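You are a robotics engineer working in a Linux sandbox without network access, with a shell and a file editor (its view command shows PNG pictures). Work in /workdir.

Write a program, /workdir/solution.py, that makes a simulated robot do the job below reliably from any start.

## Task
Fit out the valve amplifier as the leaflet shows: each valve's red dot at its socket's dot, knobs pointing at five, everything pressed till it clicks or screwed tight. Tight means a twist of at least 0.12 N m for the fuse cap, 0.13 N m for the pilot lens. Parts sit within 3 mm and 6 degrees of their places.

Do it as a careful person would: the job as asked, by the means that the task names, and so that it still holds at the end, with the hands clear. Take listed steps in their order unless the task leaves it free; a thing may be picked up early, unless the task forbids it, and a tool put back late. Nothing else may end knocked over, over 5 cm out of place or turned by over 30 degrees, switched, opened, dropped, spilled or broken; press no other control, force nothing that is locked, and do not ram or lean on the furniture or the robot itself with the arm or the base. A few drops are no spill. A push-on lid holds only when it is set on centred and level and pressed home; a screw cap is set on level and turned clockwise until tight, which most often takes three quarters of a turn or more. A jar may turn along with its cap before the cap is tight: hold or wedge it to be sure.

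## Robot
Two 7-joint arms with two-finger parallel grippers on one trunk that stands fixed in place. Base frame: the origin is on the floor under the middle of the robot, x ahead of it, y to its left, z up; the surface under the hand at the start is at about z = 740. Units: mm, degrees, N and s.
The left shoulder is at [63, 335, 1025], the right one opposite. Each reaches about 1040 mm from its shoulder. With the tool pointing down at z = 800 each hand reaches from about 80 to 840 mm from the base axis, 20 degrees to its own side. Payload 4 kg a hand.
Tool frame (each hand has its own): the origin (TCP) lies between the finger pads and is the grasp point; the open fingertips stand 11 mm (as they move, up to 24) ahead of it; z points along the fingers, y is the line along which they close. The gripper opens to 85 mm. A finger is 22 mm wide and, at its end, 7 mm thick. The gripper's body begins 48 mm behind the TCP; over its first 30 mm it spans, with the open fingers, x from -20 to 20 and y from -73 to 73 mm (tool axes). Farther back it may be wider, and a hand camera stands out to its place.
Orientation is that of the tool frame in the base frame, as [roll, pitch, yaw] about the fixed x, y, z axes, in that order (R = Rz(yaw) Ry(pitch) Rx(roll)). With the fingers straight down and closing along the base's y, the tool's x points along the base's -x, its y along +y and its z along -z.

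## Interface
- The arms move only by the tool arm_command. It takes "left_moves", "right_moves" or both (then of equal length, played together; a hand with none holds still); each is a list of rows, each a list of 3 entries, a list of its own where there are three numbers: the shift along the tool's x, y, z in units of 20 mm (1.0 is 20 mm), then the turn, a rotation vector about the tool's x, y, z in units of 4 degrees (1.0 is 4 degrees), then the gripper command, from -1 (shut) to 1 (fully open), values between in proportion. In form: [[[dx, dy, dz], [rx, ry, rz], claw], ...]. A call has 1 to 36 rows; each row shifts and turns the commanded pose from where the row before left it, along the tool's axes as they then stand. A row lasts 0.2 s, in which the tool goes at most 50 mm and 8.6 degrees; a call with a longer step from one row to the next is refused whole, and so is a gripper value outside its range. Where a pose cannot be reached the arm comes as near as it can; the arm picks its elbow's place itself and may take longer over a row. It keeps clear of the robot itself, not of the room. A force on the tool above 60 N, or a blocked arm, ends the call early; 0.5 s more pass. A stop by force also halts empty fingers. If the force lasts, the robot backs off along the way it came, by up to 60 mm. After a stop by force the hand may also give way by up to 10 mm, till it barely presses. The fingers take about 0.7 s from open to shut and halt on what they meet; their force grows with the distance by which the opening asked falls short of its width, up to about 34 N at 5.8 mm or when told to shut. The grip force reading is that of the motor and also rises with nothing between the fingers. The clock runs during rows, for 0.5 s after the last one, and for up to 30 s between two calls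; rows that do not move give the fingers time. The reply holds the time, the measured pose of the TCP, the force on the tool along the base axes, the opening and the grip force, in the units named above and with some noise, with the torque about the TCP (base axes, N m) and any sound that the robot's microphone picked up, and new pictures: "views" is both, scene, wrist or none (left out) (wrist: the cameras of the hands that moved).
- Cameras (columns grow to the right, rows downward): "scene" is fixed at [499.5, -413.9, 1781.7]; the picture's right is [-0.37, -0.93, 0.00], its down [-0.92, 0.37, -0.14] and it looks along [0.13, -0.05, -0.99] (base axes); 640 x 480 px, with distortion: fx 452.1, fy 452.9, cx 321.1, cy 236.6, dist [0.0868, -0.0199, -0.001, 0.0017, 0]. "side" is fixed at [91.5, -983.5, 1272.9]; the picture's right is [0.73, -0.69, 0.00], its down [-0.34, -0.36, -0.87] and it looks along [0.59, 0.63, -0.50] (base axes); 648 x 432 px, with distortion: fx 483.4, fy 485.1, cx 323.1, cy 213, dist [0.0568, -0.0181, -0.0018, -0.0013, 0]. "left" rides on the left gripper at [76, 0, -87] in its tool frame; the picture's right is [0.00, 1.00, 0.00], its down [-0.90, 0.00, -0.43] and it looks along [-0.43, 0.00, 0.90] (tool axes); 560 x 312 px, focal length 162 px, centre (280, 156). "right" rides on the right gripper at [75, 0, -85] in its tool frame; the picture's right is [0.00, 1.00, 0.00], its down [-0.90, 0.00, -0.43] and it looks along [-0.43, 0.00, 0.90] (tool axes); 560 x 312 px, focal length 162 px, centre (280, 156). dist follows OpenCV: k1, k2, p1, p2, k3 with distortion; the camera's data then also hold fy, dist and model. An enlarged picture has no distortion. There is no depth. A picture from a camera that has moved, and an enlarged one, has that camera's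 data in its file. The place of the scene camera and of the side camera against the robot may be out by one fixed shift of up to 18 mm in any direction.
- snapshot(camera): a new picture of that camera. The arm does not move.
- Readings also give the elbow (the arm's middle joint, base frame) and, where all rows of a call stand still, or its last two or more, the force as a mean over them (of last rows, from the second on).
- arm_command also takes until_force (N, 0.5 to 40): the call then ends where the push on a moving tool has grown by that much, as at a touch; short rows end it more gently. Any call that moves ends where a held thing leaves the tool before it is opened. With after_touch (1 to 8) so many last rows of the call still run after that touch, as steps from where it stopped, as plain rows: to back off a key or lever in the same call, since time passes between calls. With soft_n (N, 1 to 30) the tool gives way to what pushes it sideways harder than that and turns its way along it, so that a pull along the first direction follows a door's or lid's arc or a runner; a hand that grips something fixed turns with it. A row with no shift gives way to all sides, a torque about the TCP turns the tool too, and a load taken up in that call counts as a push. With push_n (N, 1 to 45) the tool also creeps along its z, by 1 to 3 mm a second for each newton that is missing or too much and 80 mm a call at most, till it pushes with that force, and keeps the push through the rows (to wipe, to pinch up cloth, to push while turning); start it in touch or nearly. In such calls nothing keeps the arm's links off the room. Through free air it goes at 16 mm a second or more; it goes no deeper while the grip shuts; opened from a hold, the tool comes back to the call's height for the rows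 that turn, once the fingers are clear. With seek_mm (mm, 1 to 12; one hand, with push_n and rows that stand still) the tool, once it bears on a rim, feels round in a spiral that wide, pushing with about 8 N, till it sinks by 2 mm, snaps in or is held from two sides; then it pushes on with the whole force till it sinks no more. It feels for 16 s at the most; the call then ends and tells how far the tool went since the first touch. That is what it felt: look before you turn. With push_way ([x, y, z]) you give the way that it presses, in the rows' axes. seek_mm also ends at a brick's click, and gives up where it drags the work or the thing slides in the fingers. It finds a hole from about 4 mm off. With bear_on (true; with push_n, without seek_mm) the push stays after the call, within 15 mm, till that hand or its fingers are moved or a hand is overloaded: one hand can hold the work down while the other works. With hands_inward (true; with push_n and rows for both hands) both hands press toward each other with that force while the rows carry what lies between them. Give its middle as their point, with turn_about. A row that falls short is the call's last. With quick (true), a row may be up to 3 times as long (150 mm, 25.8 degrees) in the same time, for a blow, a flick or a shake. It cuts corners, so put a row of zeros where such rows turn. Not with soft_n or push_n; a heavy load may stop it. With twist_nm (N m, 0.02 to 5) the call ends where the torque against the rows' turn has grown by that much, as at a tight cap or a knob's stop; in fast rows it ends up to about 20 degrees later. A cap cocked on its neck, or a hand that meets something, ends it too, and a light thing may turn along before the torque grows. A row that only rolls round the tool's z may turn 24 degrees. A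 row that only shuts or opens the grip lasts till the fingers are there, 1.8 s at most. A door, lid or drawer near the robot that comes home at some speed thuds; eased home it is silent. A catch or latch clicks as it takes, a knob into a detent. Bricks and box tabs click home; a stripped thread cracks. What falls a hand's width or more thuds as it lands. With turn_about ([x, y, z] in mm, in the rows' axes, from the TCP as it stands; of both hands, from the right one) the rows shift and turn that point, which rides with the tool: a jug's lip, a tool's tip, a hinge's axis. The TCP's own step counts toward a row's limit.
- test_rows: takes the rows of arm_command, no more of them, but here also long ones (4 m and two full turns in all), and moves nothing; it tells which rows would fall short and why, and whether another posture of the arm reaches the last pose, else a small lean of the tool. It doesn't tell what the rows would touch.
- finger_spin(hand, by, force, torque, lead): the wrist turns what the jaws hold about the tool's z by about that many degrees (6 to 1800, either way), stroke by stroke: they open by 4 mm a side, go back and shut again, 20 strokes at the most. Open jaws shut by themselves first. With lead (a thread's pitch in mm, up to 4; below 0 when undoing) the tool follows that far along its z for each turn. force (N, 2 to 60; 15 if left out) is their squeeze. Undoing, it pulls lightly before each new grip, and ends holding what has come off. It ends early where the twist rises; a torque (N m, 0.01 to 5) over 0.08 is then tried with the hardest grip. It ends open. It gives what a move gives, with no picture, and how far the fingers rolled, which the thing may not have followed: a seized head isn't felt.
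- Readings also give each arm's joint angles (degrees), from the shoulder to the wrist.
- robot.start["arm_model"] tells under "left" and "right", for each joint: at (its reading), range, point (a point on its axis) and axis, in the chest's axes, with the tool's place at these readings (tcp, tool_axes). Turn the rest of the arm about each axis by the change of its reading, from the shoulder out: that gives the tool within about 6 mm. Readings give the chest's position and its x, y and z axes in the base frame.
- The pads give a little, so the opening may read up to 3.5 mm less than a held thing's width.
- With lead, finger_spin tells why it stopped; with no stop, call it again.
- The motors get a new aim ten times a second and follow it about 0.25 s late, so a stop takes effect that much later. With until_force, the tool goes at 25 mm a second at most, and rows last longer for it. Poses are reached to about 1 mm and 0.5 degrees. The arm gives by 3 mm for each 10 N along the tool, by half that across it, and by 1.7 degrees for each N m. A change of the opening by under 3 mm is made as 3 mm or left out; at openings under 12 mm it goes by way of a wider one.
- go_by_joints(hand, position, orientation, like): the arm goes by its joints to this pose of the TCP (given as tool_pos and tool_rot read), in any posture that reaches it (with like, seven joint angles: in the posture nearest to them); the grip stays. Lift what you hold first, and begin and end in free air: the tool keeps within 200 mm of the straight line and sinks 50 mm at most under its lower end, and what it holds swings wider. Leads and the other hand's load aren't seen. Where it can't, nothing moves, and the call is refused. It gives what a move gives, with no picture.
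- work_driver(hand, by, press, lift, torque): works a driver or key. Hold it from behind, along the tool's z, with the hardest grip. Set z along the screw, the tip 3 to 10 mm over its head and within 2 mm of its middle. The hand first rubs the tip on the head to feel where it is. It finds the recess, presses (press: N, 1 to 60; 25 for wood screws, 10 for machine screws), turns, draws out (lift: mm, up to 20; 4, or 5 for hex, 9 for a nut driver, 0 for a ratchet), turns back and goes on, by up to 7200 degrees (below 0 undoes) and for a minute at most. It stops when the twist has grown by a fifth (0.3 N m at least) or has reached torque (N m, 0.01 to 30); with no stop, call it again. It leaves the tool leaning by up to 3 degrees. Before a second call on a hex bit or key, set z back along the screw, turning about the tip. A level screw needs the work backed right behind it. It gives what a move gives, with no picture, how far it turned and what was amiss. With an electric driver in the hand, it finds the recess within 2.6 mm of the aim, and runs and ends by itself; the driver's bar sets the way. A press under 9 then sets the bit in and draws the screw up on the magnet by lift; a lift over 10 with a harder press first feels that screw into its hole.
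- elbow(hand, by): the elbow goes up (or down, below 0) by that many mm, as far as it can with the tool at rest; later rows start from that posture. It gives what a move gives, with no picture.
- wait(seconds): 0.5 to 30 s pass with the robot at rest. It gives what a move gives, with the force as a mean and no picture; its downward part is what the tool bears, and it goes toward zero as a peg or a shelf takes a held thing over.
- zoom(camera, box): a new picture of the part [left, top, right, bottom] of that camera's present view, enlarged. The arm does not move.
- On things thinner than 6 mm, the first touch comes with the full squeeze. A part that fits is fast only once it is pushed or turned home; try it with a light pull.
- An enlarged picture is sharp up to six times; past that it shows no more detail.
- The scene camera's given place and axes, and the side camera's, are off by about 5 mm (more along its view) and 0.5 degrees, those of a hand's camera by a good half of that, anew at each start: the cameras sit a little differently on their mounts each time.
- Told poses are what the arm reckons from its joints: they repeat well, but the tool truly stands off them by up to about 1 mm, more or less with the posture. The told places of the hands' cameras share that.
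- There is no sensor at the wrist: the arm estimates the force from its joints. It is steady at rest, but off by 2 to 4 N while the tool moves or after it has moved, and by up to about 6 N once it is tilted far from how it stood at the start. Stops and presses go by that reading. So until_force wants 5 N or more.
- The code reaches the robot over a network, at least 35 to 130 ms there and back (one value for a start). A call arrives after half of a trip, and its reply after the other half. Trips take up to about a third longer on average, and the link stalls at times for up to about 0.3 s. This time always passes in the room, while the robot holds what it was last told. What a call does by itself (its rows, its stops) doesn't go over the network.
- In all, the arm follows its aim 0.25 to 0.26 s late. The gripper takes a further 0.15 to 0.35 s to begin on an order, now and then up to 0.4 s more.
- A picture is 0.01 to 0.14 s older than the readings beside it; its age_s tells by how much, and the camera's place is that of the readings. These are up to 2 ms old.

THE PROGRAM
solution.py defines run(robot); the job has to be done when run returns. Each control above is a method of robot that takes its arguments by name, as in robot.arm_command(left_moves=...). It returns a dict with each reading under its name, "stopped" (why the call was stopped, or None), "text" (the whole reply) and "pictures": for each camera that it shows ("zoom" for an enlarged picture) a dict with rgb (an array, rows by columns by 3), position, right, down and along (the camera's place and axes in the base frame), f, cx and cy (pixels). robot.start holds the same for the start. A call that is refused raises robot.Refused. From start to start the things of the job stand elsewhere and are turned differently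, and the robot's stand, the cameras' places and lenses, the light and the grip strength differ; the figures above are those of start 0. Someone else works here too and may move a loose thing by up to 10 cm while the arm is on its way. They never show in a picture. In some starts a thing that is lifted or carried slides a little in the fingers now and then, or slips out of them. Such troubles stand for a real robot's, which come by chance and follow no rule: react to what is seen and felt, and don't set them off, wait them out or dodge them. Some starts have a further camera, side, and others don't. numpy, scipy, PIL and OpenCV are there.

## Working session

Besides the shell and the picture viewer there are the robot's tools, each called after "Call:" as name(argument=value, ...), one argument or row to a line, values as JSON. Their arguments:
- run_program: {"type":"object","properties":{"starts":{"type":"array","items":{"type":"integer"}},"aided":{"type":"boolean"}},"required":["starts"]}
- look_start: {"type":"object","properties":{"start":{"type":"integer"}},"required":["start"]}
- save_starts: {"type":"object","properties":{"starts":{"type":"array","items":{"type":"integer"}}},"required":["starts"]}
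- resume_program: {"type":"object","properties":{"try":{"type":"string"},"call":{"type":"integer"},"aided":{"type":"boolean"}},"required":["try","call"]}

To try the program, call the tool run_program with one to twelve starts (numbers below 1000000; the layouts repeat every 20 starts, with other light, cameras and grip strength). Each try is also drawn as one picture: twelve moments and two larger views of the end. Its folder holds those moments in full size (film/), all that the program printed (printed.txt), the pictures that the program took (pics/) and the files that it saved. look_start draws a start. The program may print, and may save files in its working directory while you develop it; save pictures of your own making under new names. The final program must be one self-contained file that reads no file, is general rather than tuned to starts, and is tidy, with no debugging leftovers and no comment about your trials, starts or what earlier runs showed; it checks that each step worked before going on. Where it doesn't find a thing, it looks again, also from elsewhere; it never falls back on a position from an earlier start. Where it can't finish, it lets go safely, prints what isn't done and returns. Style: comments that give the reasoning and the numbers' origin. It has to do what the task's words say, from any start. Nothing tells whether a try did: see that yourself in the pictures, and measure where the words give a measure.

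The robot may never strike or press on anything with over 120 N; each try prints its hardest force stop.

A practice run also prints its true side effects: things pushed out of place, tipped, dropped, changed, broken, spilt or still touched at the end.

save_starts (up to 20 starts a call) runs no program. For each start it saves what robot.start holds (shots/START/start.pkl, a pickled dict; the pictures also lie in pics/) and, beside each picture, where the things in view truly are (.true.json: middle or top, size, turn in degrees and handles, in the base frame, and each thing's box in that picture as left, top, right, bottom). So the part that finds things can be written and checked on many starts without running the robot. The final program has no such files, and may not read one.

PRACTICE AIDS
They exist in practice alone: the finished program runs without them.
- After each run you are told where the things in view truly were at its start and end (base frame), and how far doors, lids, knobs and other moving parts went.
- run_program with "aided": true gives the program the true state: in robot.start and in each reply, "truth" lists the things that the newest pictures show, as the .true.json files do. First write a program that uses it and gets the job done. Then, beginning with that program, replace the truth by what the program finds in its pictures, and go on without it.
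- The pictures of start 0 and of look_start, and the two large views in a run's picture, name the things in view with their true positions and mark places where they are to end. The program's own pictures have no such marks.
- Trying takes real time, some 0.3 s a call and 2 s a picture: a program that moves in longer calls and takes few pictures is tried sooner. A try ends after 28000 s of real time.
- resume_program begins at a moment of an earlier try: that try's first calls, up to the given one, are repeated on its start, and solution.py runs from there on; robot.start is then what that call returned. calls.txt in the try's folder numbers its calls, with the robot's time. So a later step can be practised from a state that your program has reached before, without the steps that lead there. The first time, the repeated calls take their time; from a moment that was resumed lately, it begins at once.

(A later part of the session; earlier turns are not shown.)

```bash
cd /workdir && cat src/25_parts.py src/40_bench.py
```

```text
# ---------------------------------------------------------------- the kit
# Sizes were measured on enlarged pictures of the parts, to about half a millimetre.


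def valve(name, base, radius, length, micas, droop, dot):
    """Pins and base, clear glass, gold rods up to the grey anode between two mica discs, a mirrored dome."""
    start, shoulder = base[-1].corners[:, 2].max(), length - 0.55 * radius
    dome = [(shoulder + 0.55 * radius * np.sin(a), radius * np.cos(a)) for a in (0, 0.45, 0.9, 1.35)]
    return Shape(name, *base, drum(start, shoulder, radius, clear=True), drum(start + 1, micas[0] - 1.5, 2.8, "gold"),
                 drum(*micas, 0.68 * radius, "smoky"), *[drum(h - 0.5, h + 0.5, radius - 2.2, "glint") for h in micas],
                 lathe(dome, (None, None, "grey", "bright", "grey")), droop=droop, dot=dot)


RECTIFIER = valve("rectifier valve", [drum(0, 12, 9.5), drum(12, 31, 16.5, "brown")], 14.5, 86, (41.5, 70.5), 3.5,
                  (16.5, 22))
POWER = valve("power valve", [drum(0, 12, 9.5), drum(12, 31, 16.5, "black")], 15.5, 100, (41.5, 83.5), 2, (16.5, 22))
PREAMP = valve("preamp valve", [drum(0, 7, 6.2, bottom="smoky")], 10.5, 56, (16.8, 44.3), 1, (10.5, 28.8))
CAN = Shape("shield can", drum(0, 56, 14.5, "bright", "bright", "black"))
BULB = Shape("pilot bulb", drum(0, 10, 4.4),
             lathe([(10, 4.4), (15, 5.3), (20, 5.2), (23.5, 3.7), (25, 1.5)], (None, *["white"] * 5)))
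FUSE = Shape("fuse", drum(0, 6, 3.1, "bright", None, "pale"), drum(6, 26, 3, clear=True),
             drum(26, 32, 3.1, "bright", "pale"))
LENS = Shape("pilot lens", drum(0, 12, 9.5, "grey"), lathe([(12, 9.5), (25, 9.5), (29, 5.5)], (None, *["green"] * 3)))
CAP = Shape("fuse cap", drum(0, 20.5, 9.7, "black", "black", "black"))
POINTER = [(-13.6, -5), (-2.5, -5.75), (17.5, -1.2), (17.5, 1.2), (-2.5, 5.75), (-13.6, 5)]
KNOB = Shape("knob", drum(0, 13, 11.1, "red", "red", "red"), prism(POINTER, (13, 21), "red", "red", 2),
             block((0, 16.4), (-0.9, 0.9), (21, 21.2), None, "white", 1.5), turned=False)
RACK = Shape("valve rack", block((-91, 91), (-56, 56), (0, 22), None, "pine"), turned=False)
STAND = Shape("rail stand", block((-40.5, 40.5), (-63, 63), (0, 20), None, "pine"), turned=False)
FUSE_BLOCK = Shape("fuse block", block((-48.5, 48.5), (-20, 20), (0, 16), None, "pine", 5), turned=False)


def rod(start, end):
    """A piece of a rail's chromed tube, in its x-z plane."""
    slope = np.degrees(np.arctan2(end[0] - start[0], end[1] - start[1]))
    ring = level(np.arange(20) * 18.0) @ turn([0, 1, 0], slope).T * 4
    return Solid([ring + (x, 0, z) for x, z in (start, end)], (None, "bright", None), 3)


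# A rail's x axis lies along its bar. Its bends have a radius of 16.
ARCH = [(-48, 120), (-45.9, 128), (-40, 133.9), (-32, 136), (32, 136), (40, 133.9), (45.9, 128), (48, 120)]
RAIL = Shape("guard rail", *[drum(0, 120, 4, "bright", at=(x, 0)) for x in (-48, 48)],
             *map(rod, ARCH, ARCH[1:]), turned=False)

PLATE = 53.5  # the chassis plate above the bench
# Places on the plate, from its middle: x to the rear, y to the left.
OCTAL_SOCKETS = [(55, 47), (55, -4), (55, -55)]
NOVAL_SOCKETS = [(-6, 20), (-6, -32), (-6, -84)]
SOCKET_DOTS = np.array([(x - 25.5, y, 0) for x, y in OCTAL_SOCKETS] + [(x - 20, y, 0) for x, y in NOVAL_SOCKETS])
FUSE_HOLDER, PILOT_HOLDER = (-12, 100), (-62, 100)
SHAFTS = [(-65, 30), (-65, -35), (-65, -100)]
RAIL_PLACES = [(0, -167), (0, 167)]  # the far one first, or the near one would be in its way
CHASSIS = Shape("chassis", block((-95, 95), (-180, 180), (-PLATE, 0), step=40),
                block((27, 88), (82, 154), (0, 62), step=40), block((30, 88), (-154, -92), (0, 56), step=40),
                *[drum(0, 12.8, 16.5, at=p) for p in OCTAL_SOCKETS], *[drum(0, 14.3, 12, at=p) for p in NOVAL_SOCKETS],
                drum(0, 8, 11, at=FUSE_HOLDER), drum(0, 8.5, 11, at=PILOT_HOLDER),
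                *[drum(0, 15, 5, at=p) for p in SHAFTS])
# The ledge behind the chassis and the leaflet on it, in the chassis' frame.
LEDGE = Shape("ledge", block((128, 250), (-700, 700), (-PLATE, 30), step=200),
              block((145, 250), (-230, 220), (30, 200), step=200))
# ---------------------------------------------------------------- what stands where

HOLDERS = {RACK: 1, STAND: 1, FUSE_BLOCK: 1}
KIT = {RECTIFIER: 1, POWER: 2, PREAMP: 3, CAN: 3, LENS: 1, KNOB: 3, CAP: 1, BULB: 1, FUSE: 1, RAIL: 2}
BIG_VALVES = [RECTIFIER, POWER]
SMALL_PARTS = [shape for shape in KIT if shape is not RAIL]  # these can be picked up however they have fallen
SEARCH_ORDER = [[RACK], [STAND], [FUSE_BLOCK], [LENS], [KNOB], [CAN], BIG_VALVES, [PREAMP], [CAP], [BULB], [FUSE]]
# Holes in the holders: x, y and the height at which a part's foot rests in them.
HOLES = {RACK: [(BIG_VALVES, x, y, 8) for x in (-60, 0, 60) for y in (-28, 28)]
         + [([PREAMP], x, y, 14) for x in (-60, 0, 60) for y in (-28, 28)],
         FUSE_BLOCK: [([FUSE], x, 0, 4) for x in (-30, 30)], STAND: []}
MAP_CORNER, MAP_SIZE = vec(150, -1100), np.array([850, 1300])  # the right arm's part of the bench
MAP_CELLS = grid(*[np.arange(0, n, 2) for n in MAP_SIZE]) + MAP_CORNER + 0.5
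LEAST_SCORE = 0.55  # true matches score 0.7 to 1.6


def upright(shape, foot, yaw=0.0):
    return Thing(shape, foot, turn(UP, yaw))


def resting(shape, under, axes):
    """In this attitude, with its middle over the point `under` and its lowest point level with that."""
    low = (shape.hull - UP * shape.length / 2) @ axes[2]
    return Thing(shape, under - UP * low.min() - axes[:, 2] * shape.length / 2, axes)


def lying(shape, under, azimuth):
    """On its side, with its top toward the azimuth."""
    return resting(shape, under, turn(UP, azimuth) @ turn([0, 1, 0], 90 + shape.droop))


def rests_of(shape):
    """The ways in which a part can come to rest, each with the yaws that make a difference. A knob's
    are the faces of its convex hull. The fuse and the cap have the same outline either way up."""
    knob_faces = [(79, 180), (90, 62), (90, -62), (90, 117), (90, -117), (126, 78), (126, -78)]
    sides = [(90 + shape.droop, 0)] if shape.turned else knob_faces
    ways = [(0, 0), *[(180, 0)] * (shape not in (FUSE, CAP)), *sides]
    return [[turn(UP, yaw) @ turn([0, 1, 0], tilt) @ turn(UP, spin)
             for yaw in ([0] if shape.turned and tilt % 180 == 0 else range(0, 360, 12))] for tilt, spin in ways]


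def covers(thing, points, border=0.0):
    """Which of the points lie over or under the thing."""
    outline = cv2.convexHull(thing.at(thing.shape.hull)[:, :2].astype(np.float32))[:, 0]
    outward = unit((np.roll(outline, -1, 0) - outline) @ [[0, -1], [1, 0]])
    covered = np.linalg.norm(points[:, :2] - thing.middle[:2], axis=1) < thing.shape.size + border
    covered[covered] = (points[covered, :2] @ outward.T - np.sum(outward * outline, 1)).max(1) < border
    return covered


def overlap(one, other):
    """Whether two findings claim the same space. A part may stand in a holder or lie on it."""
    small, large = sorted((one, other), key=lambda t: t.shape.size)
    if {one.shape, other.shape} == {STAND, RAIL}:
        return False
    if large.shape in HOLDERS and small.shape not in HOLDERS:
        low = small.foot[2] < large.foot[2] + 2 + small.shape.radius * (not small.standing)
        return low and covers(large, small.middle[None])[0]
    core = small.at(UP * np.linspace(0.25, 0.75, 3)[:, None] * small.shape.length)
    return covers(large, core, 0.6 * small.shape.radius * small.shape.turned).any()


def template(thing, count=40):
    """A few points of the thing as seen from above, and a ring of points just outside it."""
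    skin, _ = thing.shape.seen_from(thing.local(thing.middle + 350 * UP))
    total = np.cumsum(skin[:, 4])
    skin = skin[np.searchsorted(total, spread(count, 1) * total[-1])]
    hull, ways = thing.at(thing.shape.hull), level(np.arange(16) * 22.5)
    middle = thing.at(skin[:, :3]).mean(0)
    outside = middle + ways * (((hull - middle) @ ways.T).max(0) + 3)[:, None]
    return thing.at(skin[:, :3]), skin[:, 3], outside


def guesses(thing, yaws, spots, pictures, others, count):
    """Copies of the thing, which is given at the origin, on those spots and with those yaws at
    which its colours fit best."""
    inside, colours, outside = template(thing)
    core = np.argsort(np.linalg.norm(inside[:, :2], axis=1))[:12]
    main = np.bincount(colours[core].astype(int)).argmax()
    eyes = np.array([p.eye for p in pictures])
    slant = np.linalg.norm(spots[:, None, :2] - eyes[:, :2], axis=-1) / (eyes[:, 2] - spots[:, 2:])
    slant[~np.array([p.holds(spots + thing.middle, 12) for p in pictures]).T] = np.inf
    rows = [np.zeros((0, 5))]
    for i, picture in enumerate(pictures):
        mine = spots[(slant.argmin(1) == i) & np.isfinite(slant[:, i])]
        probe = np.r_[[[0, 0, 0]], level(np.arange(6) * 60.0) * min(thing.shape.radius / 2, 8)]
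        probe += UP * inside[core, 2].mean()
        for part in np.array_split(mine, len(mine) // 20000 + 1) if len(mine) else []:
            part = part[picture.likeness(part[:, None] + probe, np.full(7, main)).mean(1) > -0.3]
            part = part[picture.shows(part + probe[0], others)]
            for yaw in yaws if len(part) else []:
                turning = turn(UP, yaw).T
                within = picture.likeness(part[:, None] + inside @ turning, colours)
                beyond = picture.likeness(part[:, None] + outside @ turning, np.full(len(outside), main))
                score = within.mean(1) - 0.4 * beyond.mean(1)
                rows.append(np.c_[part, 0 * score + yaw, score][score > 0.35])
    rows, found = np.concatenate(rows), []
    while len(rows) and len(found) < count:
        best = rows[rows[:, 4].argmax()]
        turning = turn(UP, best[3])
        found.append(Thing(thing.shape, best[:3] + turning @ thing.foot, turning @ thing.axes))
        spacing = max(0.8 * thing.shape.radius, 0.3 * thing.shape.length, 6)
        apart = np.linalg.norm(rows[:, :2] - best[:2], axis=1) > spacing
        rows = rows[apart | (np.abs(wrap(rows[:, 3] - best[3])) > 50) & (not thing.standing or thing.shape in HOLDERS)]
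    return found


def steepest_views(cells, pictures, limit):
    """Each picture with the cells that it looks down on more steeply than the others do, and than the
    limit (a sine)."""
    slant = np.array([np.where(p.holds(cells), np.linalg.norm(unit(p.eye - cells)[:, :2], axis=1), 1)
                      for p in pictures])
    best = np.where(slant.min(0) < limit, slant.argmin(0), -1)
    return [(p, np.flatnonzero(best == i)) for i, p in enumerate(pictures) if np.sum(best == i) > 100]


class Bench:
    """The chassis, the things that are known to be round it, and whatever else is in the way."""

    def __init__(self, chassis):
        self.chassis, self.level = chassis, chassis.foot[2] - PLATE
        self.ledge = Thing(LEDGE, chassis.foot, chassis.axes)
        self.loose, self.fitted, self.mistaken = [], [], []
        self.clutter = np.zeros(MAP_SIZE // 2, bool)
        self.common = self.marks = None  # the bench's colours and the edges on it, as first seen

    def things(self, *but):
        return [t for t in [self.chassis, self.ledge, *self.loose, *self.fitted] if t not in but]

    def parts(self, *shapes):
        return [t for t in self.loose if t.shape in shapes]

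    def missing(self, shape):
        return {**HOLDERS, **KIT}[shape] - sum(t.shape is shape for t in self.loose + self.fitted)

    def replace(self, old, new=None):
        self.loose = [t for t in self.loose if t is not old] + ([new] if new else [])

    def free_spots(self, step, leftmost):
        spots = grid(np.arange(-470, 125, step), np.arange(-540, leftmost, step))
        spots = self.chassis.at(np.insert(spots, 2, -PLATE, 1))
        for thing in [self.chassis, *self.loose]:
            spots = spots[~covers(thing, spots)]
        return spots

    def refit(self, thing, pictures, step=2.0):
        """Fits the thing to the two pictures that look down on it most steeply."""
        pictures = [p for p in pictures if p.shows(np.array([thing.foot, thing.middle, thing.top])).all()]
        pictures.sort(key=lambda p: angle_between(p.eye - thing.middle, UP))
        return fit(thing, pictures[:2], self.things(thing, self.ledge), step=step, finest=0.25)

    def recognise(self, part, pictures):
        """The best reading of a part in close pictures. From afar the two big valves look alike, and
        what lies may have been taken end for end, or may be propped up on something."""
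        shapes, others = BIG_VALVES if part.shape in BIG_VALVES else [part.shape], self.things(part, self.ledge)
        shapes = [s for s in shapes if s is part.shape or KIT[s] > sum(t.shape is s for t in self.fitted)]
        if part.standing:
            readings = [fit(Thing(s, part.foot, part.axes), pictures, others) for s in shapes]
            # Only a view from the side shows a valve's height and its base.
            return max(readings, key=lambda t: Sight(t, pictures[-1], others).score(t) + 0.1 * (t.shape is part.shape))
        way, under = azimuth_of(part.axes[:, 2]), self.ground(part.middle[None])[0]
        trials = [lying(shape, under + level(way) * slide, way + flip + skew) for shape in shapes
                  for flip in (0, 180) for slide, skew in ((0, 0), (-8, 0), (8, 0), (0, -15), (0, 15))]
        rough = max((fit(t, pictures[:1], others, finest=0.5) for t in trials), key=lambda t: t.score)
        flat = fit(rough, pictures, others, step=1)
        propped = fit(flat, pictures, others, np.r_[freedoms_of(flat, True), [[0, 0, 0, *flat.axes[:, 1]]]])
        return propped if propped.score > flat.score + 0.15 and propped.middle[2] > flat.middle[2] + 2 else flat

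    def ground(self, points):
        """The points, at the height of what a part would lie on there."""
        points = np.insert(points[:, :2], 2, self.level, 1)
        for thing in [*self.parts(*HOLDERS), self.chassis]:
            points[covers(thing, points, -2), 2] = thing.at(thing.shape.solids[0].corners)[:, 2].max()
        return points

    def merit(self, reading, views, others):
        """Score and prominence, but less where little of the part is in sight, or where it would be sunk
        in something."""
        core = reading.middle + 0.6 * (reading.at(reading.shape.hull[::9]) - reading.middle) + 2 * UP
        sunk = core[:, 2].min() < self.level or any(t.contains(core) for t in [self.chassis, *self.fitted])
        hidden = np.mean([1 - Sight(reading, view, others).share for view in views])
        return reading.score + prominence(reading, views, others) - hidden - 2 * sunk

    def make_out(self, part, views):
        """The best reading of a part that may rest any way up, on anything, and only roughly there.
        The first view is from above and is seldom blocked, so it weighs most in the sifting."""
        shape, others, found = part.shape, self.things(part, self.ledge), []
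        merit = functools.partial(self.merit, views=views, others=others)
        spots = self.ground(part.middle[:2] + grid(*[np.linspace(-1, 1, 17) * (14 + 0.4 * shape.size)] * 2))
        spots = spots[views[0].shows(spots + UP * min(shape.radius, 10), [self.chassis, *self.fitted])]
        for attitudes in rests_of(shape) if len(spots) else []:
            trials = []
            for axes in attitudes:
                sights = [Sight(resting(shape, np.median(spots, 0), axes), view, []) for view in views]
                feet, scores = spots + resting(shape, 0 * UP, axes).foot, np.zeros(len(spots))
                for sight in [s for s in sights[:1] + sights if s.share]:
                    scores += sight.scores(feet, axes[None], min(2, shape.radius / 3))
                trials.append((np.max(scores), Thing(shape, feet[np.argmax(scores)], axes)))
            for _, trial in sorted(trials, key=lambda t: -t[0])[:2 + 4 * shape.turned]:
                found.append(fit(trial, views, others, freedoms_of(trial, True), min(4, shape.radius / 2), 1))
        if found:
            best = max(found, key=merit)
            flat = fit(resting(shape, self.ground(best.middle[None])[0], best.axes), views, others, step=1)
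            freedoms = np.r_[np.eye(6)[:3], np.c_[np.zeros((3, 3)), best.axes.T][:3 - shape.turned]]
            free = fit(best, views, others, freedoms, finest=0.25)
            found = [(merit(flat), flat), (merit(free) - 0.25, free)]
        if part.standing or shape.turned and not part.inverted:
            plain = self.recognise(part, views)  # it may be in a holder's hole, too
            found.append((merit(plain) + 0.1, plain))
        value, best = max(found, key=lambda f: f[0], default=(0, None))
        return best if value > 0.7 else None

    def candidates(self, shape, pictures, widely):
        # From 390 mm left of the chassis on lie the guitar's own knobs, which look like parts from afar.
        spots = self.free_spots(5 if shape in HOLDERS else 2.5, 540 if widely else 480 if shape in BIG_VALVES else 390)
        holes = [holder.at(vec(*place)) + vec(*off, 0) for holder in self.parts(*HOLDERS)
                 for shapes, *place in HOLES[holder.shape] if shape in shapes for off in grid(*[(-4, -2, 0, 2, 4)] * 2)]
        trials = [(upright(shape, 0 * UP), [0], np.array(holes), 1)] if holes else []
        if shape in HOLDERS:
            trials.append((upright(shape, 0 * UP), range(0, 180, 10), spots, 2))
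        elif shape is not FUSE:
            trials.append((upright(shape, 0 * UP), [0] if shape.turned else range(0, 360, 20), spots, 1))
        if shape.turned and (widely or shape not in (CAP, BULB, FUSE)):
            trials.append((lying(shape, 0 * UP, 0), range(0, 360, 15), spots, 2))
        others, count = self.things(self.ledge), self.missing(shape) + 5
        return [guess for thing, yaws, where, times in trials
                for guess in guesses(thing, yaws, where, pictures, others, times * count)]

    def search(self, pictures, widely=False):
        """Adds the best matches for the missing things. Large and plain ones go first, since a small
        part also matches a patch of a large one; the two big valves compete with each other."""
        for shapes in SEARCH_ORDER:
            found = [self.refit(t, pictures, 4.0 if shape in HOLDERS else 2.0)
                     for shape in shapes if self.missing(shape) > 0 for t in self.candidates(shape, pictures, widely)
                     if not any(m.shape is shape and m.standing == t.standing and overlap(t, m) for m in self.mistaken)]
            for thing in sorted(found, key=lambda t: -t.score):
                if thing.score < LEAST_SCORE or self.missing(thing.shape) < 1:
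                    continue
                if any(overlap(thing, t) for t in self.loose):
                    continue
                if thing.shape.dot and thing.standing and not with_dot(thing, pictures):
                    continue
                # The ledge is of nearly the same wood as the holders.
                if thing.shape in HOLDERS and covers(self.ledge, thing.at(thing.shape.hull), -18).any():
                    continue
                if thing.shape is STAND and self.missing(RAIL) > widely:
                    if not any(rail.score > 0 for rail in self.rails_in(thing, pictures)):
                        continue
                self.loose.append(thing)
            for stand in self.parts(STAND) if shapes == [STAND] else []:
                self.loose += self.rails_in(stand, pictures)[:self.missing(RAIL)]

    def rails_in(self, stand, pictures):
        """The rails in the stand that are not known yet, the best match first and those out of sight last."""
        rails = [self.refit(upright(RAIL, stand.at(vec(x, 0, 4)), stand.yaw + 90), pictures, 4.0) for x in (-24, 24)]
        rails = [r for r in rails if not -1 < r.score < LEAST_SCORE
                 and not any(overlap(r, t) for t in self.parts(RAIL))]
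        return sorted(rails, key=lambda r: -r.score)

    def gone(self, pictures, *but):
        """The known things that these pictures show plainly not to be where they were."""
        found = []
        for thing in self.parts(*HOLDERS, *KIT):
            sights = [Sight(thing, p, self.things(thing, self.ledge)) for p in pictures
                      if thing not in but and p.holds(thing.middle) and angle_between(p.eye - thing.middle, UP) < 45]
            plain = [s.picture for s in sights if s.share > 0.7]
            if plain:
                now = self.refit(thing, plain, 1.0)
                if -1 < now.score < LEAST_SCORE - 0.2 or np.linalg.norm(now.middle - thing.middle) > 4:
                    found.append(thing)
        return found

    def edges_in(self, pictures, border):
        """The cells of the bench, the plate and the holders that show an edge, but for those within
        `border` cells of a known thing or a holder's hole."""
        cells, (edges, bare) = self.ground(MAP_CELLS) + 3 * UP, np.zeros((2, len(MAP_CELLS)), bool)
        for picture, mine in steepest_views(cells, pictures, 0.75):
            picture.prepare()
            jumps = cv2.morphologyEx(picture.tone, cv2.MORPH_GRADIENT, np.ones((3, 3)))
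            jumps = np.linalg.norm(jumps * [1, 2, 2], axis=-1)
            jumps = jumps[tuple(np.int32(picture.pixels(cells[mine]) + 0.5).T[::-1])]
            edges[mine] = jumps > 0.12 + 2 * np.median(jumps)  # the median is the picture's grain
            bare[mine] = picture.shows(cells[mine], self.things())
        for holder in self.parts(RACK, FUSE_BLOCK):
            for shapes, *place in HOLES[holder.shape]:
                bare &= np.linalg.norm(MAP_CELLS - holder.at(vec(*place))[:2], axis=1) > 0.75 * shapes[0].radius
        return edges.reshape(MAP_SIZE // 2) & ndimage.minimum_filter(bare.reshape(MAP_SIZE // 2), 2 * border + 1)

    def novelties(self, shape, pictures, near):
        """Guesses at a part that has fallen: the patches of new edges, those first that are of its
        size and near the point."""
        edges = self.edges_in(pictures, 2) & ~self.marks
        labels, count = ndimage.label(ndimage.binary_dilation(edges, iterations=2))
        areas = ndimage.sum(edges, labels, np.arange(count) + 1)
        middles = 2 * np.reshape(ndimage.center_of_mass(edges, labels, np.arange(count) + 1), (-1, 2)) + MAP_CORNER
        costs = np.abs(np.log(areas / shape.size ** 1.5)) + np.linalg.norm(middles - near[:2], axis=1) / 150
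        return [upright(shape, self.ground(middles[i:i + 1])[0]) for i in np.argsort(costs) if areas[i] > 8]

    def map_clutter(self, pictures):
        """The bench and the mats are the common colours; any other patch is something standing there."""
        cells, views = np.insert(MAP_CELLS, 2, self.level + 12, 1), []
        for picture, mine in steepest_views(cells, pictures, 0.55):
            mine = mine[:len(mine) // 100 * 100]
            colour = picture.tones(cells[mine].reshape(-1, 100, 3)).reshape(-1, 3)[:, 1:]
            views.append((picture, mine, tuple(np.clip(colour * 50 + 50, 0, 99).astype(int).T)))
        if self.common is None:
            counts = np.zeros((100, 100))
            for picture, mine, (a, b) in views:
                np.add.at(counts, (a[::7], b[::7]), picture.shows(cells[mine[::7]], self.things()))
            self.common = ndimage.binary_dilation(counts > 0.002 * counts.sum(), iterations=2)
            self.marks = ndimage.binary_dilation(self.edges_in(pictures, 0), iterations=2)
        odd = self.clutter.ravel().copy()
        for picture, mine, bins in views:
            odd[mine] = ~self.common[bins]
            mine = mine[odd[mine]]
            odd[mine] = picture.shows(cells[mine], self.things())
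        for thing in self.loose:
            odd[odd] = ~covers(thing, cells[odd], 4)
        self.clutter = ndimage.binary_opening(odd.reshape(self.clutter.shape), np.ones((3, 3)))
```

```bash
cd /workdir && cat src/20_shapes.py src/50_arm.py; cat dev/kit.py dev/t41.py
```

```text
# ---------------------------------------------------------------- shapes

COLOURS = ("grey", "smoky", "bright", "pale", "black", "white", "red", "green", "brown", "pine", "gold", "glint")
# Seen at a slant, these only mirror or let through what is around them.
SHINY = ("grey", "smoky", "bright", "pale", "black", "brown")


def spread(length, step):
    """Fractions at the middles of equal pieces of about `step`."""
    n = max(1, round(length / step))
    return (np.arange(n) + 0.5) / n


class Solid:
    """A convex stack of polygons, with sample points on its skin and its edges. The colours are
    those of the bottom, of each band and of the top; None where the look can't be foretold."""

    def __init__(self, rings, colours, step, clear=False):
        self.corners, self.colours, self.clear = np.concatenate(rings), colours, clear
        n = len(rings[0])
        lid = unit(rings[-1].mean(0) - rings[0].mean(0))
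        # The bottom and the top are bands that shrink to a point.
        rings = [0 * rings[0] + rings[0].mean(0), *rings, 0 * rings[-1] + rings[-1].mean(0)]
        normals, offsets, skin, edges = [], [], [], []
        for band, (low, high) in enumerate(zip(rings, rings[1:])):
            low2, high2 = np.roll(low, -1, 0), np.roll(high, -1, 0)
            cap = band in (0, len(colours) - 1)
            normals.append(np.tile(lid if band else -lid, (n, 1)) if cap else unit(np.cross(high2 - low, high - low2)))
            offsets.append(np.sum(normals[-1] * low, 1))
            rise = spread(np.linalg.norm(high - low, axis=1).mean(), step)[:, None]
            for i in range(n):
                face, up = band * n + i, high[i] - low[i]
                across = spread(max(np.linalg.norm(low2[i] - low[i]), np.linalg.norm(high2[i] - high[i])), step)
                da, db = (low2[i] - low[i]) / len(across), (high2[i] - high[i]) / len(across)
                for s in across * len(across):
                    a, b = low[i] + s * da, high[i] + s * db
                    area = np.linalg.norm(np.cross(da + rise * (db - da), b - a), axis=1) / len(rise)
                    skin.append(np.c_[a + rise * (b - a), area, 0 * area + face, 0 * area + band])
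                    edges += [[*a, *da, face, face - n]] if band else []
                if not cap:
                    edges += [[*(low[i] + t * up), *up / len(rise), face, band * n + (i - 1) % n] for t in rise]
        self.normals, self.offsets = np.concatenate(normals), np.concatenate(offsets)
        self.skin, self.edges = np.concatenate(skin), np.array(edges)
        self.faces = self.edges[:, 6:].astype(int)
        self.sharp = np.prod(self.normals[self.faces], 1).sum(1) < 0.8
        self.planes = np.c_[self.normals, self.offsets][n - 1:1 - n]

    def crossing(self, points, ways):
        """Where the lines point + t * way enter and leave; they miss where that is out of order."""
        slope = ways @ self.planes[:, :3].T
        t = (self.planes[:, 3] - points @ self.planes[:, :3].T) / np.where(np.abs(slope) < 1e-9, 1e-9, slope)
        return np.where(slope <= -1e-9, t, -1e9).max(1), np.where(slope > -1e-9, t, 1e9).min(1)


def lathe(outline, colours, at=(0, 0), clear=False):
    """A round solid from (height, radius) pairs."""
    rings = [level(np.arange(20) * 18.0) * radius + [*at, height] for height, radius in outline]
    return Solid(rings, colours, np.clip(outline[0][1] / 3.5, 1.5, 8), clear)


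def drum(low, high, radius, side=None, top=None, bottom=None, **how):
    return lathe([(low, radius), (high, radius)], (bottom, side, top), **how)


def prism(polygon, zs, side=None, top=None, step=8.0):
    return Solid([np.c_[polygon, [z] * len(polygon)] for z in zs], (None, side, top), step)


def block(xs, ys, zs, side=None, top=None, step=8.0):
    (x0, x1), (y0, y1) = sorted(xs), sorted(ys)
    return prism([(x0, y0), (x1, y0), (x1, y1), (x0, y1)], zs, side, top, step)


class Shape:
    """Solids in a frame of their own: the origin is the middle of the foot, z the upright axis."""

    def __init__(self, name, *solids, turned=True, droop=0.0, dot=None):
        self.name, self.solids = name, solids
        self.turned = turned  # it looks the same from all round
        self.droop = droop  # lying, its top end is lower by this angle
        self.dot = dot  # radius and height of a valve's red dot on its side
        corners = np.concatenate([s.corners for s in solids])
        self.length = corners[:, 2].max()
        self.radius = np.linalg.norm(corners[:, :2], axis=1).max()
        self.size = np.linalg.norm(corners - UP * self.length / 2, axis=1).max()
        self.hull = np.concatenate([s.edges[:, :3] for s in solids] + [s.skin[:, :3] for s in solids])

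    def hides(self, points, eye, own=False):
        ways = unit(eye - points)
        hidden = np.zeros(len(points), bool)
        for solid in self.solids:
            if not (own and solid.clear):
                enter, leave = solid.crossing(points, ways)
                hidden |= (leave > np.maximum(enter, 0) + 1.5) & (enter < np.linalg.norm(eye - points, axis=1))
        return hidden

    def seen_from(self, eye):
        """The skin (point, colour, weight) and the edges (point, way across, weight) in sight. A
        band weighs as the root of its apparent area, so that small marks have a say too."""
        skin, edges = [np.zeros((0, 5))], []
        for solid in self.solids:
            slant = np.sum(solid.normals[solid.skin[:, 4].astype(int)] * unit(eye - solid.skin[:, :3]), 1)
            for band, colour in enumerate(solid.colours):
                area = solid.skin[:, 3] * slant * (ramp(slant, 0.45, 0.8) if colour in SHINY else 1)
                chosen = np.flatnonzero((solid.skin[:, 5] == band) & (area > 0)) if colour else []
                if len(chosen):
                    chosen = chosen[~self.hides(solid.skin[chosen, :3], eye, True)]
                    weight = area[chosen] / np.sqrt(area[chosen].sum() + 20)
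                    skin.append(np.c_[solid.skin[chosen, :3], np.full(len(chosen), COLOURS.index(colour)), weight])
            one, other = (solid.normals @ eye > solid.offsets)[solid.faces].T
            shown = solid.edges[(one != other) | (one & solid.sharp & (not solid.clear))]
            across = np.cross(shown[:, 3:6], unit(eye - shown[:, :3]))
            edges.append(np.c_[shown[:, :3], unit(across), np.linalg.norm(across, axis=1)])
        edges = np.concatenate(edges)
        return np.concatenate(skin), edges[~self.hides(edges[:, :3], eye, True)]


class Thing:
    """A shape at a place. The x axis points to a valve's dot, or along a knob's pointer."""

    def __init__(self, shape, foot, axes):
        self.shape, self.foot, self.axes = shape, foot, axes
        self.score, self.checked = 0.0, False  # how well it matches, and whether that was seen from close by
        self.upset = False  # it has fallen or been knocked, and may rest any way up

    @property
    def middle(self):
        return self.at(UP * self.shape.length / 2)

    @property
    def top(self):
        return self.at(UP * self.shape.length)

    @property
    def standing(self):
        return self.axes[2, 2] > 0.7

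    @property
    def inverted(self):
        return self.axes[2, 2] < -0.7

    @property
    def yaw(self):
        return azimuth_of(self.axes[:, 0])

    def at(self, local):
        return self.foot + local @ self.axes.T

    def local(self, points):
        return (points - self.foot) @ self.axes

    def moved(self, shift, turning=np.eye(3)):
        return Thing(self.shape, self.middle + shift + turning @ (self.foot - self.middle), turning @ self.axes)

    def contains(self, points):
        return any((self.local(points) @ s.planes[:, :3].T < s.planes[:, 3]).all(1).any() for s in self.shape.solids)

    def hides(self, points, eye):
        ways = unit(points - eye)
        near = np.linalg.norm(np.cross(ways, self.middle - eye), axis=1) < self.shape.size
        if near.any():
            near[near] = self.shape.hides(self.local(points[near]), self.local(eye))
        return near
# ---------------------------------------------------------------- the arm


def fingertip(width):
    """How far the fingertips stand ahead of the TCP: they swing on links 57 mm long."""
    return np.sqrt(57.15 ** 2 - (width / 2 - 5.5) ** 2) - 32.5


@functools.lru_cache(None)
def fingers(width):
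    tip, solids = fingertip(width), []
    for side in (-1, 1):
        for half, thickness, back in ((11, 8, (0, 18)), (11, 11, (18, 28)), (12, 14, (28, 38)), (19.5, 14, (38, 62)),
                                      (13.5, 23, (40, 45)), (13.5, 31, (45, 62))):
            solids.append(block((-half, half), (side * width / 2, side * (width / 2 + thickness)),
                                (tip - back[1], tip - back[0]), step=3 if half < 13 else 6))
    return Shape("fingers", *solids)


# The gripper's body, the wrist and the camera, in the tool's frame.
BODY = Shape("hand", block((-20, 20), (-66, 66), (-95, -48)), drum(-360, -78, 47),
             block((40, 100), (-26, 26), (-115, -72)))


@functools.lru_cache(None)
def hand_points(*widths):
    return np.concatenate([BODY.hull[::3]] + [fingers(round(w)).hull for w in widths])


class Arm:
    """The right arm. Rows are steps from the pose last asked for, so that pose is kept in `aim`."""

    def __init__(self, robot):
        self.robot, self.camera, self.clicked = robot, Camera(), False
        self.shunned = []  # poses at which a grip has failed
        self.read(robot.start)
        self.aim, self.opening = (self.position, self.axes), self.width
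        self.first = Picture(robot.start["pictures"]["right"], self.camera)
        self.eye, self.eye_axes = (self.first.eye - self.position) @ self.axes, self.axes.T @ self.first.axes
        model, chest = robot.start["arm_model"]["right"], np.array(robot.start["chest position"])
        base, shoulder, _, elbow, _, wrist, _ = np.array(model["point"])
        shoulder = vec(*base[:2], shoulder[2])
        self.shoulder = chest + shoulder @ np.array(robot.start["chest axes"])
        self.nimble = self.shoulder + vec(450, -150, -50)  # here the joints are in the middle of their ranges
        self.links = np.linalg.norm([elbow - shoulder, wrist - elbow, model["tcp"] - wrist], axis=1)

    def read(self, reply):
        self.position = np.array(reply["right_tool_pos"], float)
        self.axes = Rotation.from_euler("xyz", reply["right_tool_rot"], degrees=True).as_matrix()
        self.width, self.force = reply["right_width"], np.array(reply["right_force"])
        self.stopped, self.clock = reply["stopped"] or "", reply["clock"]
        self.elbow, self.joints = np.array(reply["right_elbow"]), reply["right_joint angles"]
        self.clicked |= "heard: snap" in reply["text"]
        return reply

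    def wrist_joints(self, positions, axes):
        """Reach to spare, and about the last three joints' angles with the elbow up."""
        upper, fore, hand = self.links
        fingers_way = axes[..., 2]
        line = positions - hand * fingers_way - self.shoulder
        distance = np.linalg.norm(line, axis=-1, keepdims=True)
        side = unit(np.cross(UP, line))
        bend = np.arccos(np.clip((distance ** 2 + fore ** 2 - upper ** 2) / (2 * distance * fore), -1, 1))
        forearm = unit(line) * np.cos(bend) + np.cross(side, unit(line)) * np.sin(bend)
        hinge = unit(np.cross(forearm, fingers_way))

        def angle(a, b, about):
            return np.degrees(np.arctan2(np.sum(np.cross(a, b) * about, -1), np.sum(a * b, -1)))

        spare = np.minimum(upper + fore - distance[..., 0], distance[..., 0] - 270)
        return (spare, angle(side, hinge, -forearm), angle(forearm, fingers_way, hinge),
                angle(hinge, -axes[..., 1], -fingers_way))

    def reaches(self, positions, axes, slack=1.0):
        """The limits are 175, 117 and 175 degrees; the arm picks its elbow itself, hence the margins.
        A nearly straight wrist has to whirl round at every sideways move: it is kept for full stretch."""
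        spare, q5, q6, q7 = self.wrist_joints(positions, axes)
        bent = q6 > np.where((spare < 60 - 35 * slack) & (np.abs(q5) < 25 - 10 * slack), 6 + 2 * slack, 18 + 8 * slack)
        within = (np.abs(q5) < 125 - 15 * slack) & (q6 < 116 - 4 * slack) & (np.abs(q7) < 170 - 15 * slack)
        return (spare > 5 * slack) & bent & within

    def is_at(self, position, axes):
        turned = np.degrees(Rotation.from_matrix(self.axes @ axes.T).magnitude())
        return np.linalg.norm(self.position - position) < 4 and turned < 2.3

    def send(self, rows, **options):
        claw = float(np.clip(self.opening / 42.5 - 1, -1, 1))
        self.read(self.robot.arm_command(right_moves=[[*row, claw] for row in rows], views="none", **options))
        if self.stopped or "push_n" in options:
            self.aim = self.position, self.axes

    def rest(self, rows=1, **options):
        self.send([[[0, 0, 0], [0, 0, 0]]] * rows, **options)

    def follow(self, poses, step=40.0, **options):
        """Goes through the poses in straight lines. Returns False if a stop ended that early."""
        rows, (position, axes) = [], self.aim
        for goal, goal_axes in poses:
            turning = Rotation.from_matrix(axes.T @ goal_axes).as_rotvec()
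            n = int(max(np.linalg.norm(goal - position) / step, np.degrees(np.linalg.norm(turning)) / 8.4)) + 1
            for _ in range(n):
                rows.append([(axes.T @ (goal - position) / n / 20).tolist(), (np.degrees(turning) / n / 4).tolist()])
                axes = axes @ Rotation.from_rotvec(turning / n).as_matrix()
            position = goal
        rows += [[[0, 0, 0], [0, 0, 0]]] * 2  # the arm is still creeping half a second after its last step
        for first in range(0, len(rows), 36):
            self.send(rows[first:first + 36], **options)
            if self.stopped:
                return False
        # The joints stick by up to 0.7 mm either way, so a reading corrects the aim only in part.
        error = Rotation.from_matrix(self.axes @ axes.T).as_rotvec()
        share = 0.3 if self.is_at(position, axes) else 1.0
        self.aim = position + share * (self.position - position), Rotation.from_rotvec(share * error).as_matrix() @ axes
        return True

    def go(self, position, axes=None, step=40.0, **options):
        """A short straight move that has to arrive."""
        if not self.follow([(position, self.aim[1] if axes is None else axes)], step, **options):
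            raise Trouble(self.stopped)

    def traverse(self, poses):
        """A long way that has to be gone to its end. The arm moves its joints as little as it can, so
        its elbow drifts out and down toward the boxes on the side bench, fastest with the hand tilted
        by 40 degrees or more. It is raised again at the end, and between short stretches of that kind."""
        first = 0
        for last, (_, axes) in enumerate(poses, 1):
            if last == len(poses) or last - first >= 4 and angle_between(axes[:, 2], -UP) > 40:
                if not self.follow(poses[first:last], 45):
                    raise Trouble(self.stopped)
                first, line = last, self.position - self.links[2] * self.axes[:, 2] - self.shoulder
                if angle_between(np.cross(line, self.elbow - self.shoulder), np.cross(line, UP)) > 30:
                    self.read(self.robot.elbow(hand="right", by=300))
                    self.aim = self.position, self.axes

    @property
    def twisted(self):
        """Rows can lead the arm through a straight wrist, or an upright upper arm, into the mirror
        image of its posture. Its joints then end elsewhere than reckoned."""
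        return self.joints[5] < -20 or abs(self.joints[0]) > 120

    def untwist(self):
        """Gives the arm a fresh posture. Going by its joints, the hand may stray by 200 mm and sink by
        50, so it is first drawn up and in, with its last joint eased away from its end."""
        position, axes = self.nimble + 150 * UP, attitude(-20, 10)
        above = vec(*self.position[:2], max(self.position[2], self.nimble[2] + 20))
        eased = [self.axes @ turn(UP, share * self.joints[6]) for share in (0.07, 0.5)]
        self.follow(zip((above, position), eased))
        if np.linalg.norm(self.position - position) < 100:
            like = azimuth_of(position - self.shoulder), 25, 0, 80, *self.wrist_joints(position, axes)[1:]
            with contextlib.suppress(self.robot.Refused):
                self.read(self.robot.go_by_joints(
                    hand="right", position=position.tolist(), like=[float(q) for q in like],
                    orientation=Rotation.from_matrix(axes).as_euler("xyz", degrees=True).tolist()))
            self.aim = self.position, self.axes

    def feel(self, position, force=6.0):
        """Creeps toward the position; tells whether it touched something on the way."""
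        return not self.follow([(position, self.aim[1])], 2.0, until_force=force)

    def press(self, force, rows=10, **options):
        """Pushes straight down, giving way sideways so that the part finds its own line."""
        self.rest(rows, push_n=force, push_way=(self.axes.T @ -UP).tolist(), **options)

    def grip(self, opening):
        self.opening = opening
        self.rest()

    def picture(self, point=None, across=170.0):
        """An enlarged picture that is `across` mm high at the point."""
        seen = ((point - self.position) @ self.axes - self.eye) @ self.eye_axes
        scale, whole = self.first.f / max(seen[2], 1), vec(*self.first.rgb.shape[1::-1])
        half = whole / 2 * np.clip(across * scale / whole[1], 1 / 6, 1)
        middle = np.clip(self.first.centre + scale * seen[:2], half, whole - half)
        reply = self.robot.zoom(camera="right", box=[*(middle - half).tolist(), *(middle + half).tolist()])
        hand = Thing(fingers(round(self.width)), self.position, self.axes)
        return Picture(reply["pictures"]["zoom"], self.camera, hand)
from data import load,mont
import pickle,time,sys
from prog import *
np.set_printoptions(precision=2,suppress=True,linewidth=200)
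cal=pickle.load(open('/workdir/dev/cal.pkl','rb'))
BYNAME={'rectifier valve':RECTIFIER,'power valve':POWER,'preamp valve':PREAMP,'shield can':CAN,'pilot bulb':BULB,'fuse':FUSE,'pilot lens':LENS,'fuse cap':CAP,'pointer knob':KNOB}
def setup(i):
    L,T=load(i); cam=Camera(); cam.error=cal[i][:6]; ch=Thing(CHASSIS,cal[i][6:9],turn(UP,cal[i][9]))
    P=[Picture(p,cam) for p in L]
    for p,d in zip(P,L): p.tag=d['tag']; p.thing=d.get('thing')
    pts=ch.at(np.c_[grid(np.arange(-90,20,6),np.arange(-170,170,6)),np.zeros(19*57)]); c=[]
    for p in P[:12]:
        uv=p.pixels(pts[p.holds(pts)]).round().astype(int); c.append(p.rgb[uv[:,1],uv[:,0]])
    cam.neutral=(np.median(np.concatenate(c),0)+3)*np.exp([-.05,0,.145])
    return P,T,ch
def overlay(p,things,k=2,others=()):
    im=cv2.resize(p.rgb[:,:,::-1],None,fx=k,fy=k,interpolation=cv2.INTER_CUBIC)
    for t in things:
        s=Sight(t,p,[o for o in others if o is not t])
        for u in (p.pixels(t.at(s.edges[:,:3]))+.5)*k-.5: cv2.circle(im,tuple((u*16).astype(int)),12,(0,255,0),-1,cv2.LINE_AA,4)
    return im
def cropped(p,t,n=220,others=(),marg=1.25):
    c=p.pixels(t.middle); k=p.f/((t.middle-p.eye)@p.axes[:,2])*max(t.shape.size,14)*marg*2/n
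    M=np.array([[k,0,c[0]-k*n/2],[0,k,c[1]-k*n/2]])
    im=cv2.warpAffine(p.rgb,M,(n,n),flags=cv2.WARP_INVERSE_MAP|cv2.INTER_CUBIC)[:,:,::-1].copy()
    s=Sight(t,p,others)
    for u in (p.pixels(t.at(s.edges[:,:3]))-M[:,2])/k: cv2.circle(im,tuple(map(int,u*16)),8,(0,255,0),-1,cv2.LINE_AA,4)
    cv2.putText(im,'%s %.2f'%(t.shape.name[:8],t.score),(2,12),0,.45,(0,255,255),1)
    return im
def wire(im,p,t,k=1,col=(0,255,0),solids=None):
    for s in (solids or t.shape.solids):
        c=t.at(s.corners); n=len(c)//2
        for i in range(n):
            for a,b in ((i,(i+1)%n),(n+i,n+(i+1)%n))+(((i,n+i),) if n<9 else ()):
                if min((c[a]-p.eye)@p.axes[:,2],(c[b]-p.eye)@p.axes[:,2])<5: continue
                u=((p.pixels(c[[a,b]])+.5)*k-.5)*16
                if np.abs(u).max()<1e6: cv2.line(im,tuple(map(int,u[0])),tuple(map(int,u[1])),col,1,cv2.LINE_AA,4)
    return im
def big(p,k): return cv2.resize(p.rgb[:,:,::-1],None,fx=k,fy=k,interpolation=cv2.INTER_CUBIC)
DROOP={RECTIFIER:3.5,POWER:2,PREAMP:1}
def lying0(sh,xy,az,z=740):
    R=turn(UP,az)@turn([0,1,0],90+DROOP.get(sh,0)); return Thing(sh,vec(*xy,z+sh.radius-(0.5 if sh in(POWER,RECTIFIER) else 0))-R[:,2]*sh.length/2,R)
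def from_truth(t,p,bench):
    sh=BYNAME[t['name']]; c=vec(*t['centre'])+[-.5,-.7,0]
    if t['tilt']>45: H=[lying0(sh,c[:2],a,bench) for a in ((t['yaw']+90,t['yaw']-90) if 'valve' in sh.name else range(0,360,15))]
    else: H=[Thing(sh,vec(*c[:2],t['foot_top_z'][0]-740+bench+(1 if 'valve' in sh.name else 0)),turn(UP,t['yaw']+(90 if sh is KNOB else -90)))]
    H=sorted(H,key=lambda h:-Sight(h,p,()).scores(h.foot[None],h.axes[None],1.5)[0])[:2]
    return max([fit(h,[p],step=1) for h in H],key=lambda f:f.score)
def sweep_of(run):
    L=pickle.load(open(f'/workdir/runs/{run}/log.pkl','rb')); err,neu,foot,yaw=L.pop(); cam=Camera(); cam.error=err; cam.neutral=neu
    return [Picture(d,cam,Thing(fingers(round(d['w'])),d['tp'],d['tR'])) for d in L], upright(CHASSIS,foot,yaw)
def compare(B,T):
    out=[]; used=set()
    for t in T:
        n=t['name'].replace('glass fuse','fuse')
        if n not in BYNAME: continue
        c=vec(*t['centre']); m=[x for x in B.parts(BYNAME[n]) if np.linalg.norm(x.middle-c)<(10 if 'lens' in n else 5)]
        if not m: out.append('MISS %s %s t%d'%(n,t['centre'],t['tilt']))
        else:
            used.add(id(m[0]))
            if m[0].score<0.75: out.append('low %s %.2f'%(n,m[0].score))
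    for x in B.parts(*KIT):
        if id(x) not in used and any(BYNAME.get(t['name'].replace('glass fuse','fuse')) is x.shape for t in T): out.append('EXTRA %s %s %s %.2f'%(x.shape.name,x.middle.round(),x.standing,x.score))
    out+=['none:'+s.name for s in {**HOLDERS,**KIT} if B.missing(s)]
    return out
import glob,json,os
def raw_pics(run):
    out=[]
    for f in sorted(glob.glob(f'/workdir/runs/{run}/pics/*_zoom.json')):
        d=json.load(open(f)); d['rgb']=cv2.imread(f[:-4]+'png')[:,:,::-1].copy(); out.append(d)
    return out
SWEEPS={int(r.split('start')[-1])%20:os.path.basename(r) for r in glob.glob('/workdir/runs/02[012]_start*')}
def sweep_of(run,n=17):
    run=SWEEPS.get(run,run); cam=Camera(); P=[Picture(d,cam) for d in raw_pics(run)[:n]]
    for p in P:
        R=p.told_axes@np.array([[0,-.902,-.431],[1,0,0],[0,-.431,.902]]).T; p.hand=Thing(fingers(85),p.told_eye-R@vec(75,0,-85),R)
    return P,calibrate(chassis_in(P[:12],740),P,cam)
ALL={s.name:s for s in [*HOLDERS,*KIT,RAIL]}
def bench(i):
    L,cl,foot,yaw=pickle.load(open(f'/workdir/dev/bench{i}.pkl','rb')); B=Bench(upright(CHASSIS,foot,yaw)); B.clutter=cl
    B.loose=[Thing(ALL[n],f,a) for n,f,a,s in L]; return B
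class FakeRobot:
    def __init__(s,i=0): s.start=pickle.load(open(f'/workdir/shots/{i}/start.pkl','rb'))
import prog as _p
def ck(path):
    g=vars(_p); src=open('/workdir/exp/dev.py').read()
    if 'restore' not in g: exec(src,g)
    return g['restore'](glob.glob('/workdir/runs/'+path)[0])
from t31 import *
def pics(run,a,b,cam):
    Z=zooms(run); return [Picture(raw(Z[k]),cam) for k in sorted(Z) if a<=k<=b]
def tile(ps,c,size,n=200):
    out=[]
    for p in ps:
        u=p.pixels(c); k=p.f/((c-p.eye)@p.axes[:,2])*size/n; M=np.array([[k,0,u[0]-k*n/2],[0,k,u[1]-k*n/2]])
        out.append(cv2.warpAffine(p.rgb,M,(n,n),flags=cv2.WARP_INVERSE_MAP|cv2.INTER_CUBIC)[:,:,::-1])
    return out
def save(ims,w=6):
    ims=list(ims)
    while len(ims)%w: ims.append(0*ims[0])
    cv2.imwrite('/workdir/v/a.png',np.vstack([np.hstack(ims[i:i+w]) for i in range(0,len(ims),w)]))
def cam_of(run): return ck(run+'/ck_*.pkl')
if __name__=='__main__':
    J=ck('041_start197/ck_160.pkl'); P=pics('041_start197',171,177,J.arm.camera); B=J.bench
    for s in BIG_VALVES:
        t=upright(s,vec(420,-570.5,B.level)); print(s.name,[round(fit(t,[p]).score,2) for p in P])
    ims=tile(P,vec(420,-570.5,790),130)
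    ims+=tile(pics('041_start197',1315,1350,J.arm.camera)[-4:],vec(697,-476,797),70)
    J=cam_of('041_start192'); ims+=tile(pics('041_start192',543,563,J.arm.camera)[-4:],vec(445,-545,750),40)+tile(pics('041_start192',580,598,J.arm.camera)[-2:],vec(446,-544,750),40)
    J=cam_of('041_start196'); ims+=tile(pics('041_start196',982,1003,J.arm.camera)[-4:],vec(446,-567,750),40)+tile(pics('041_start196',890,910,J.arm.camera)[-4:-2],vec(446,-569,750),40)
    save(ims)
```

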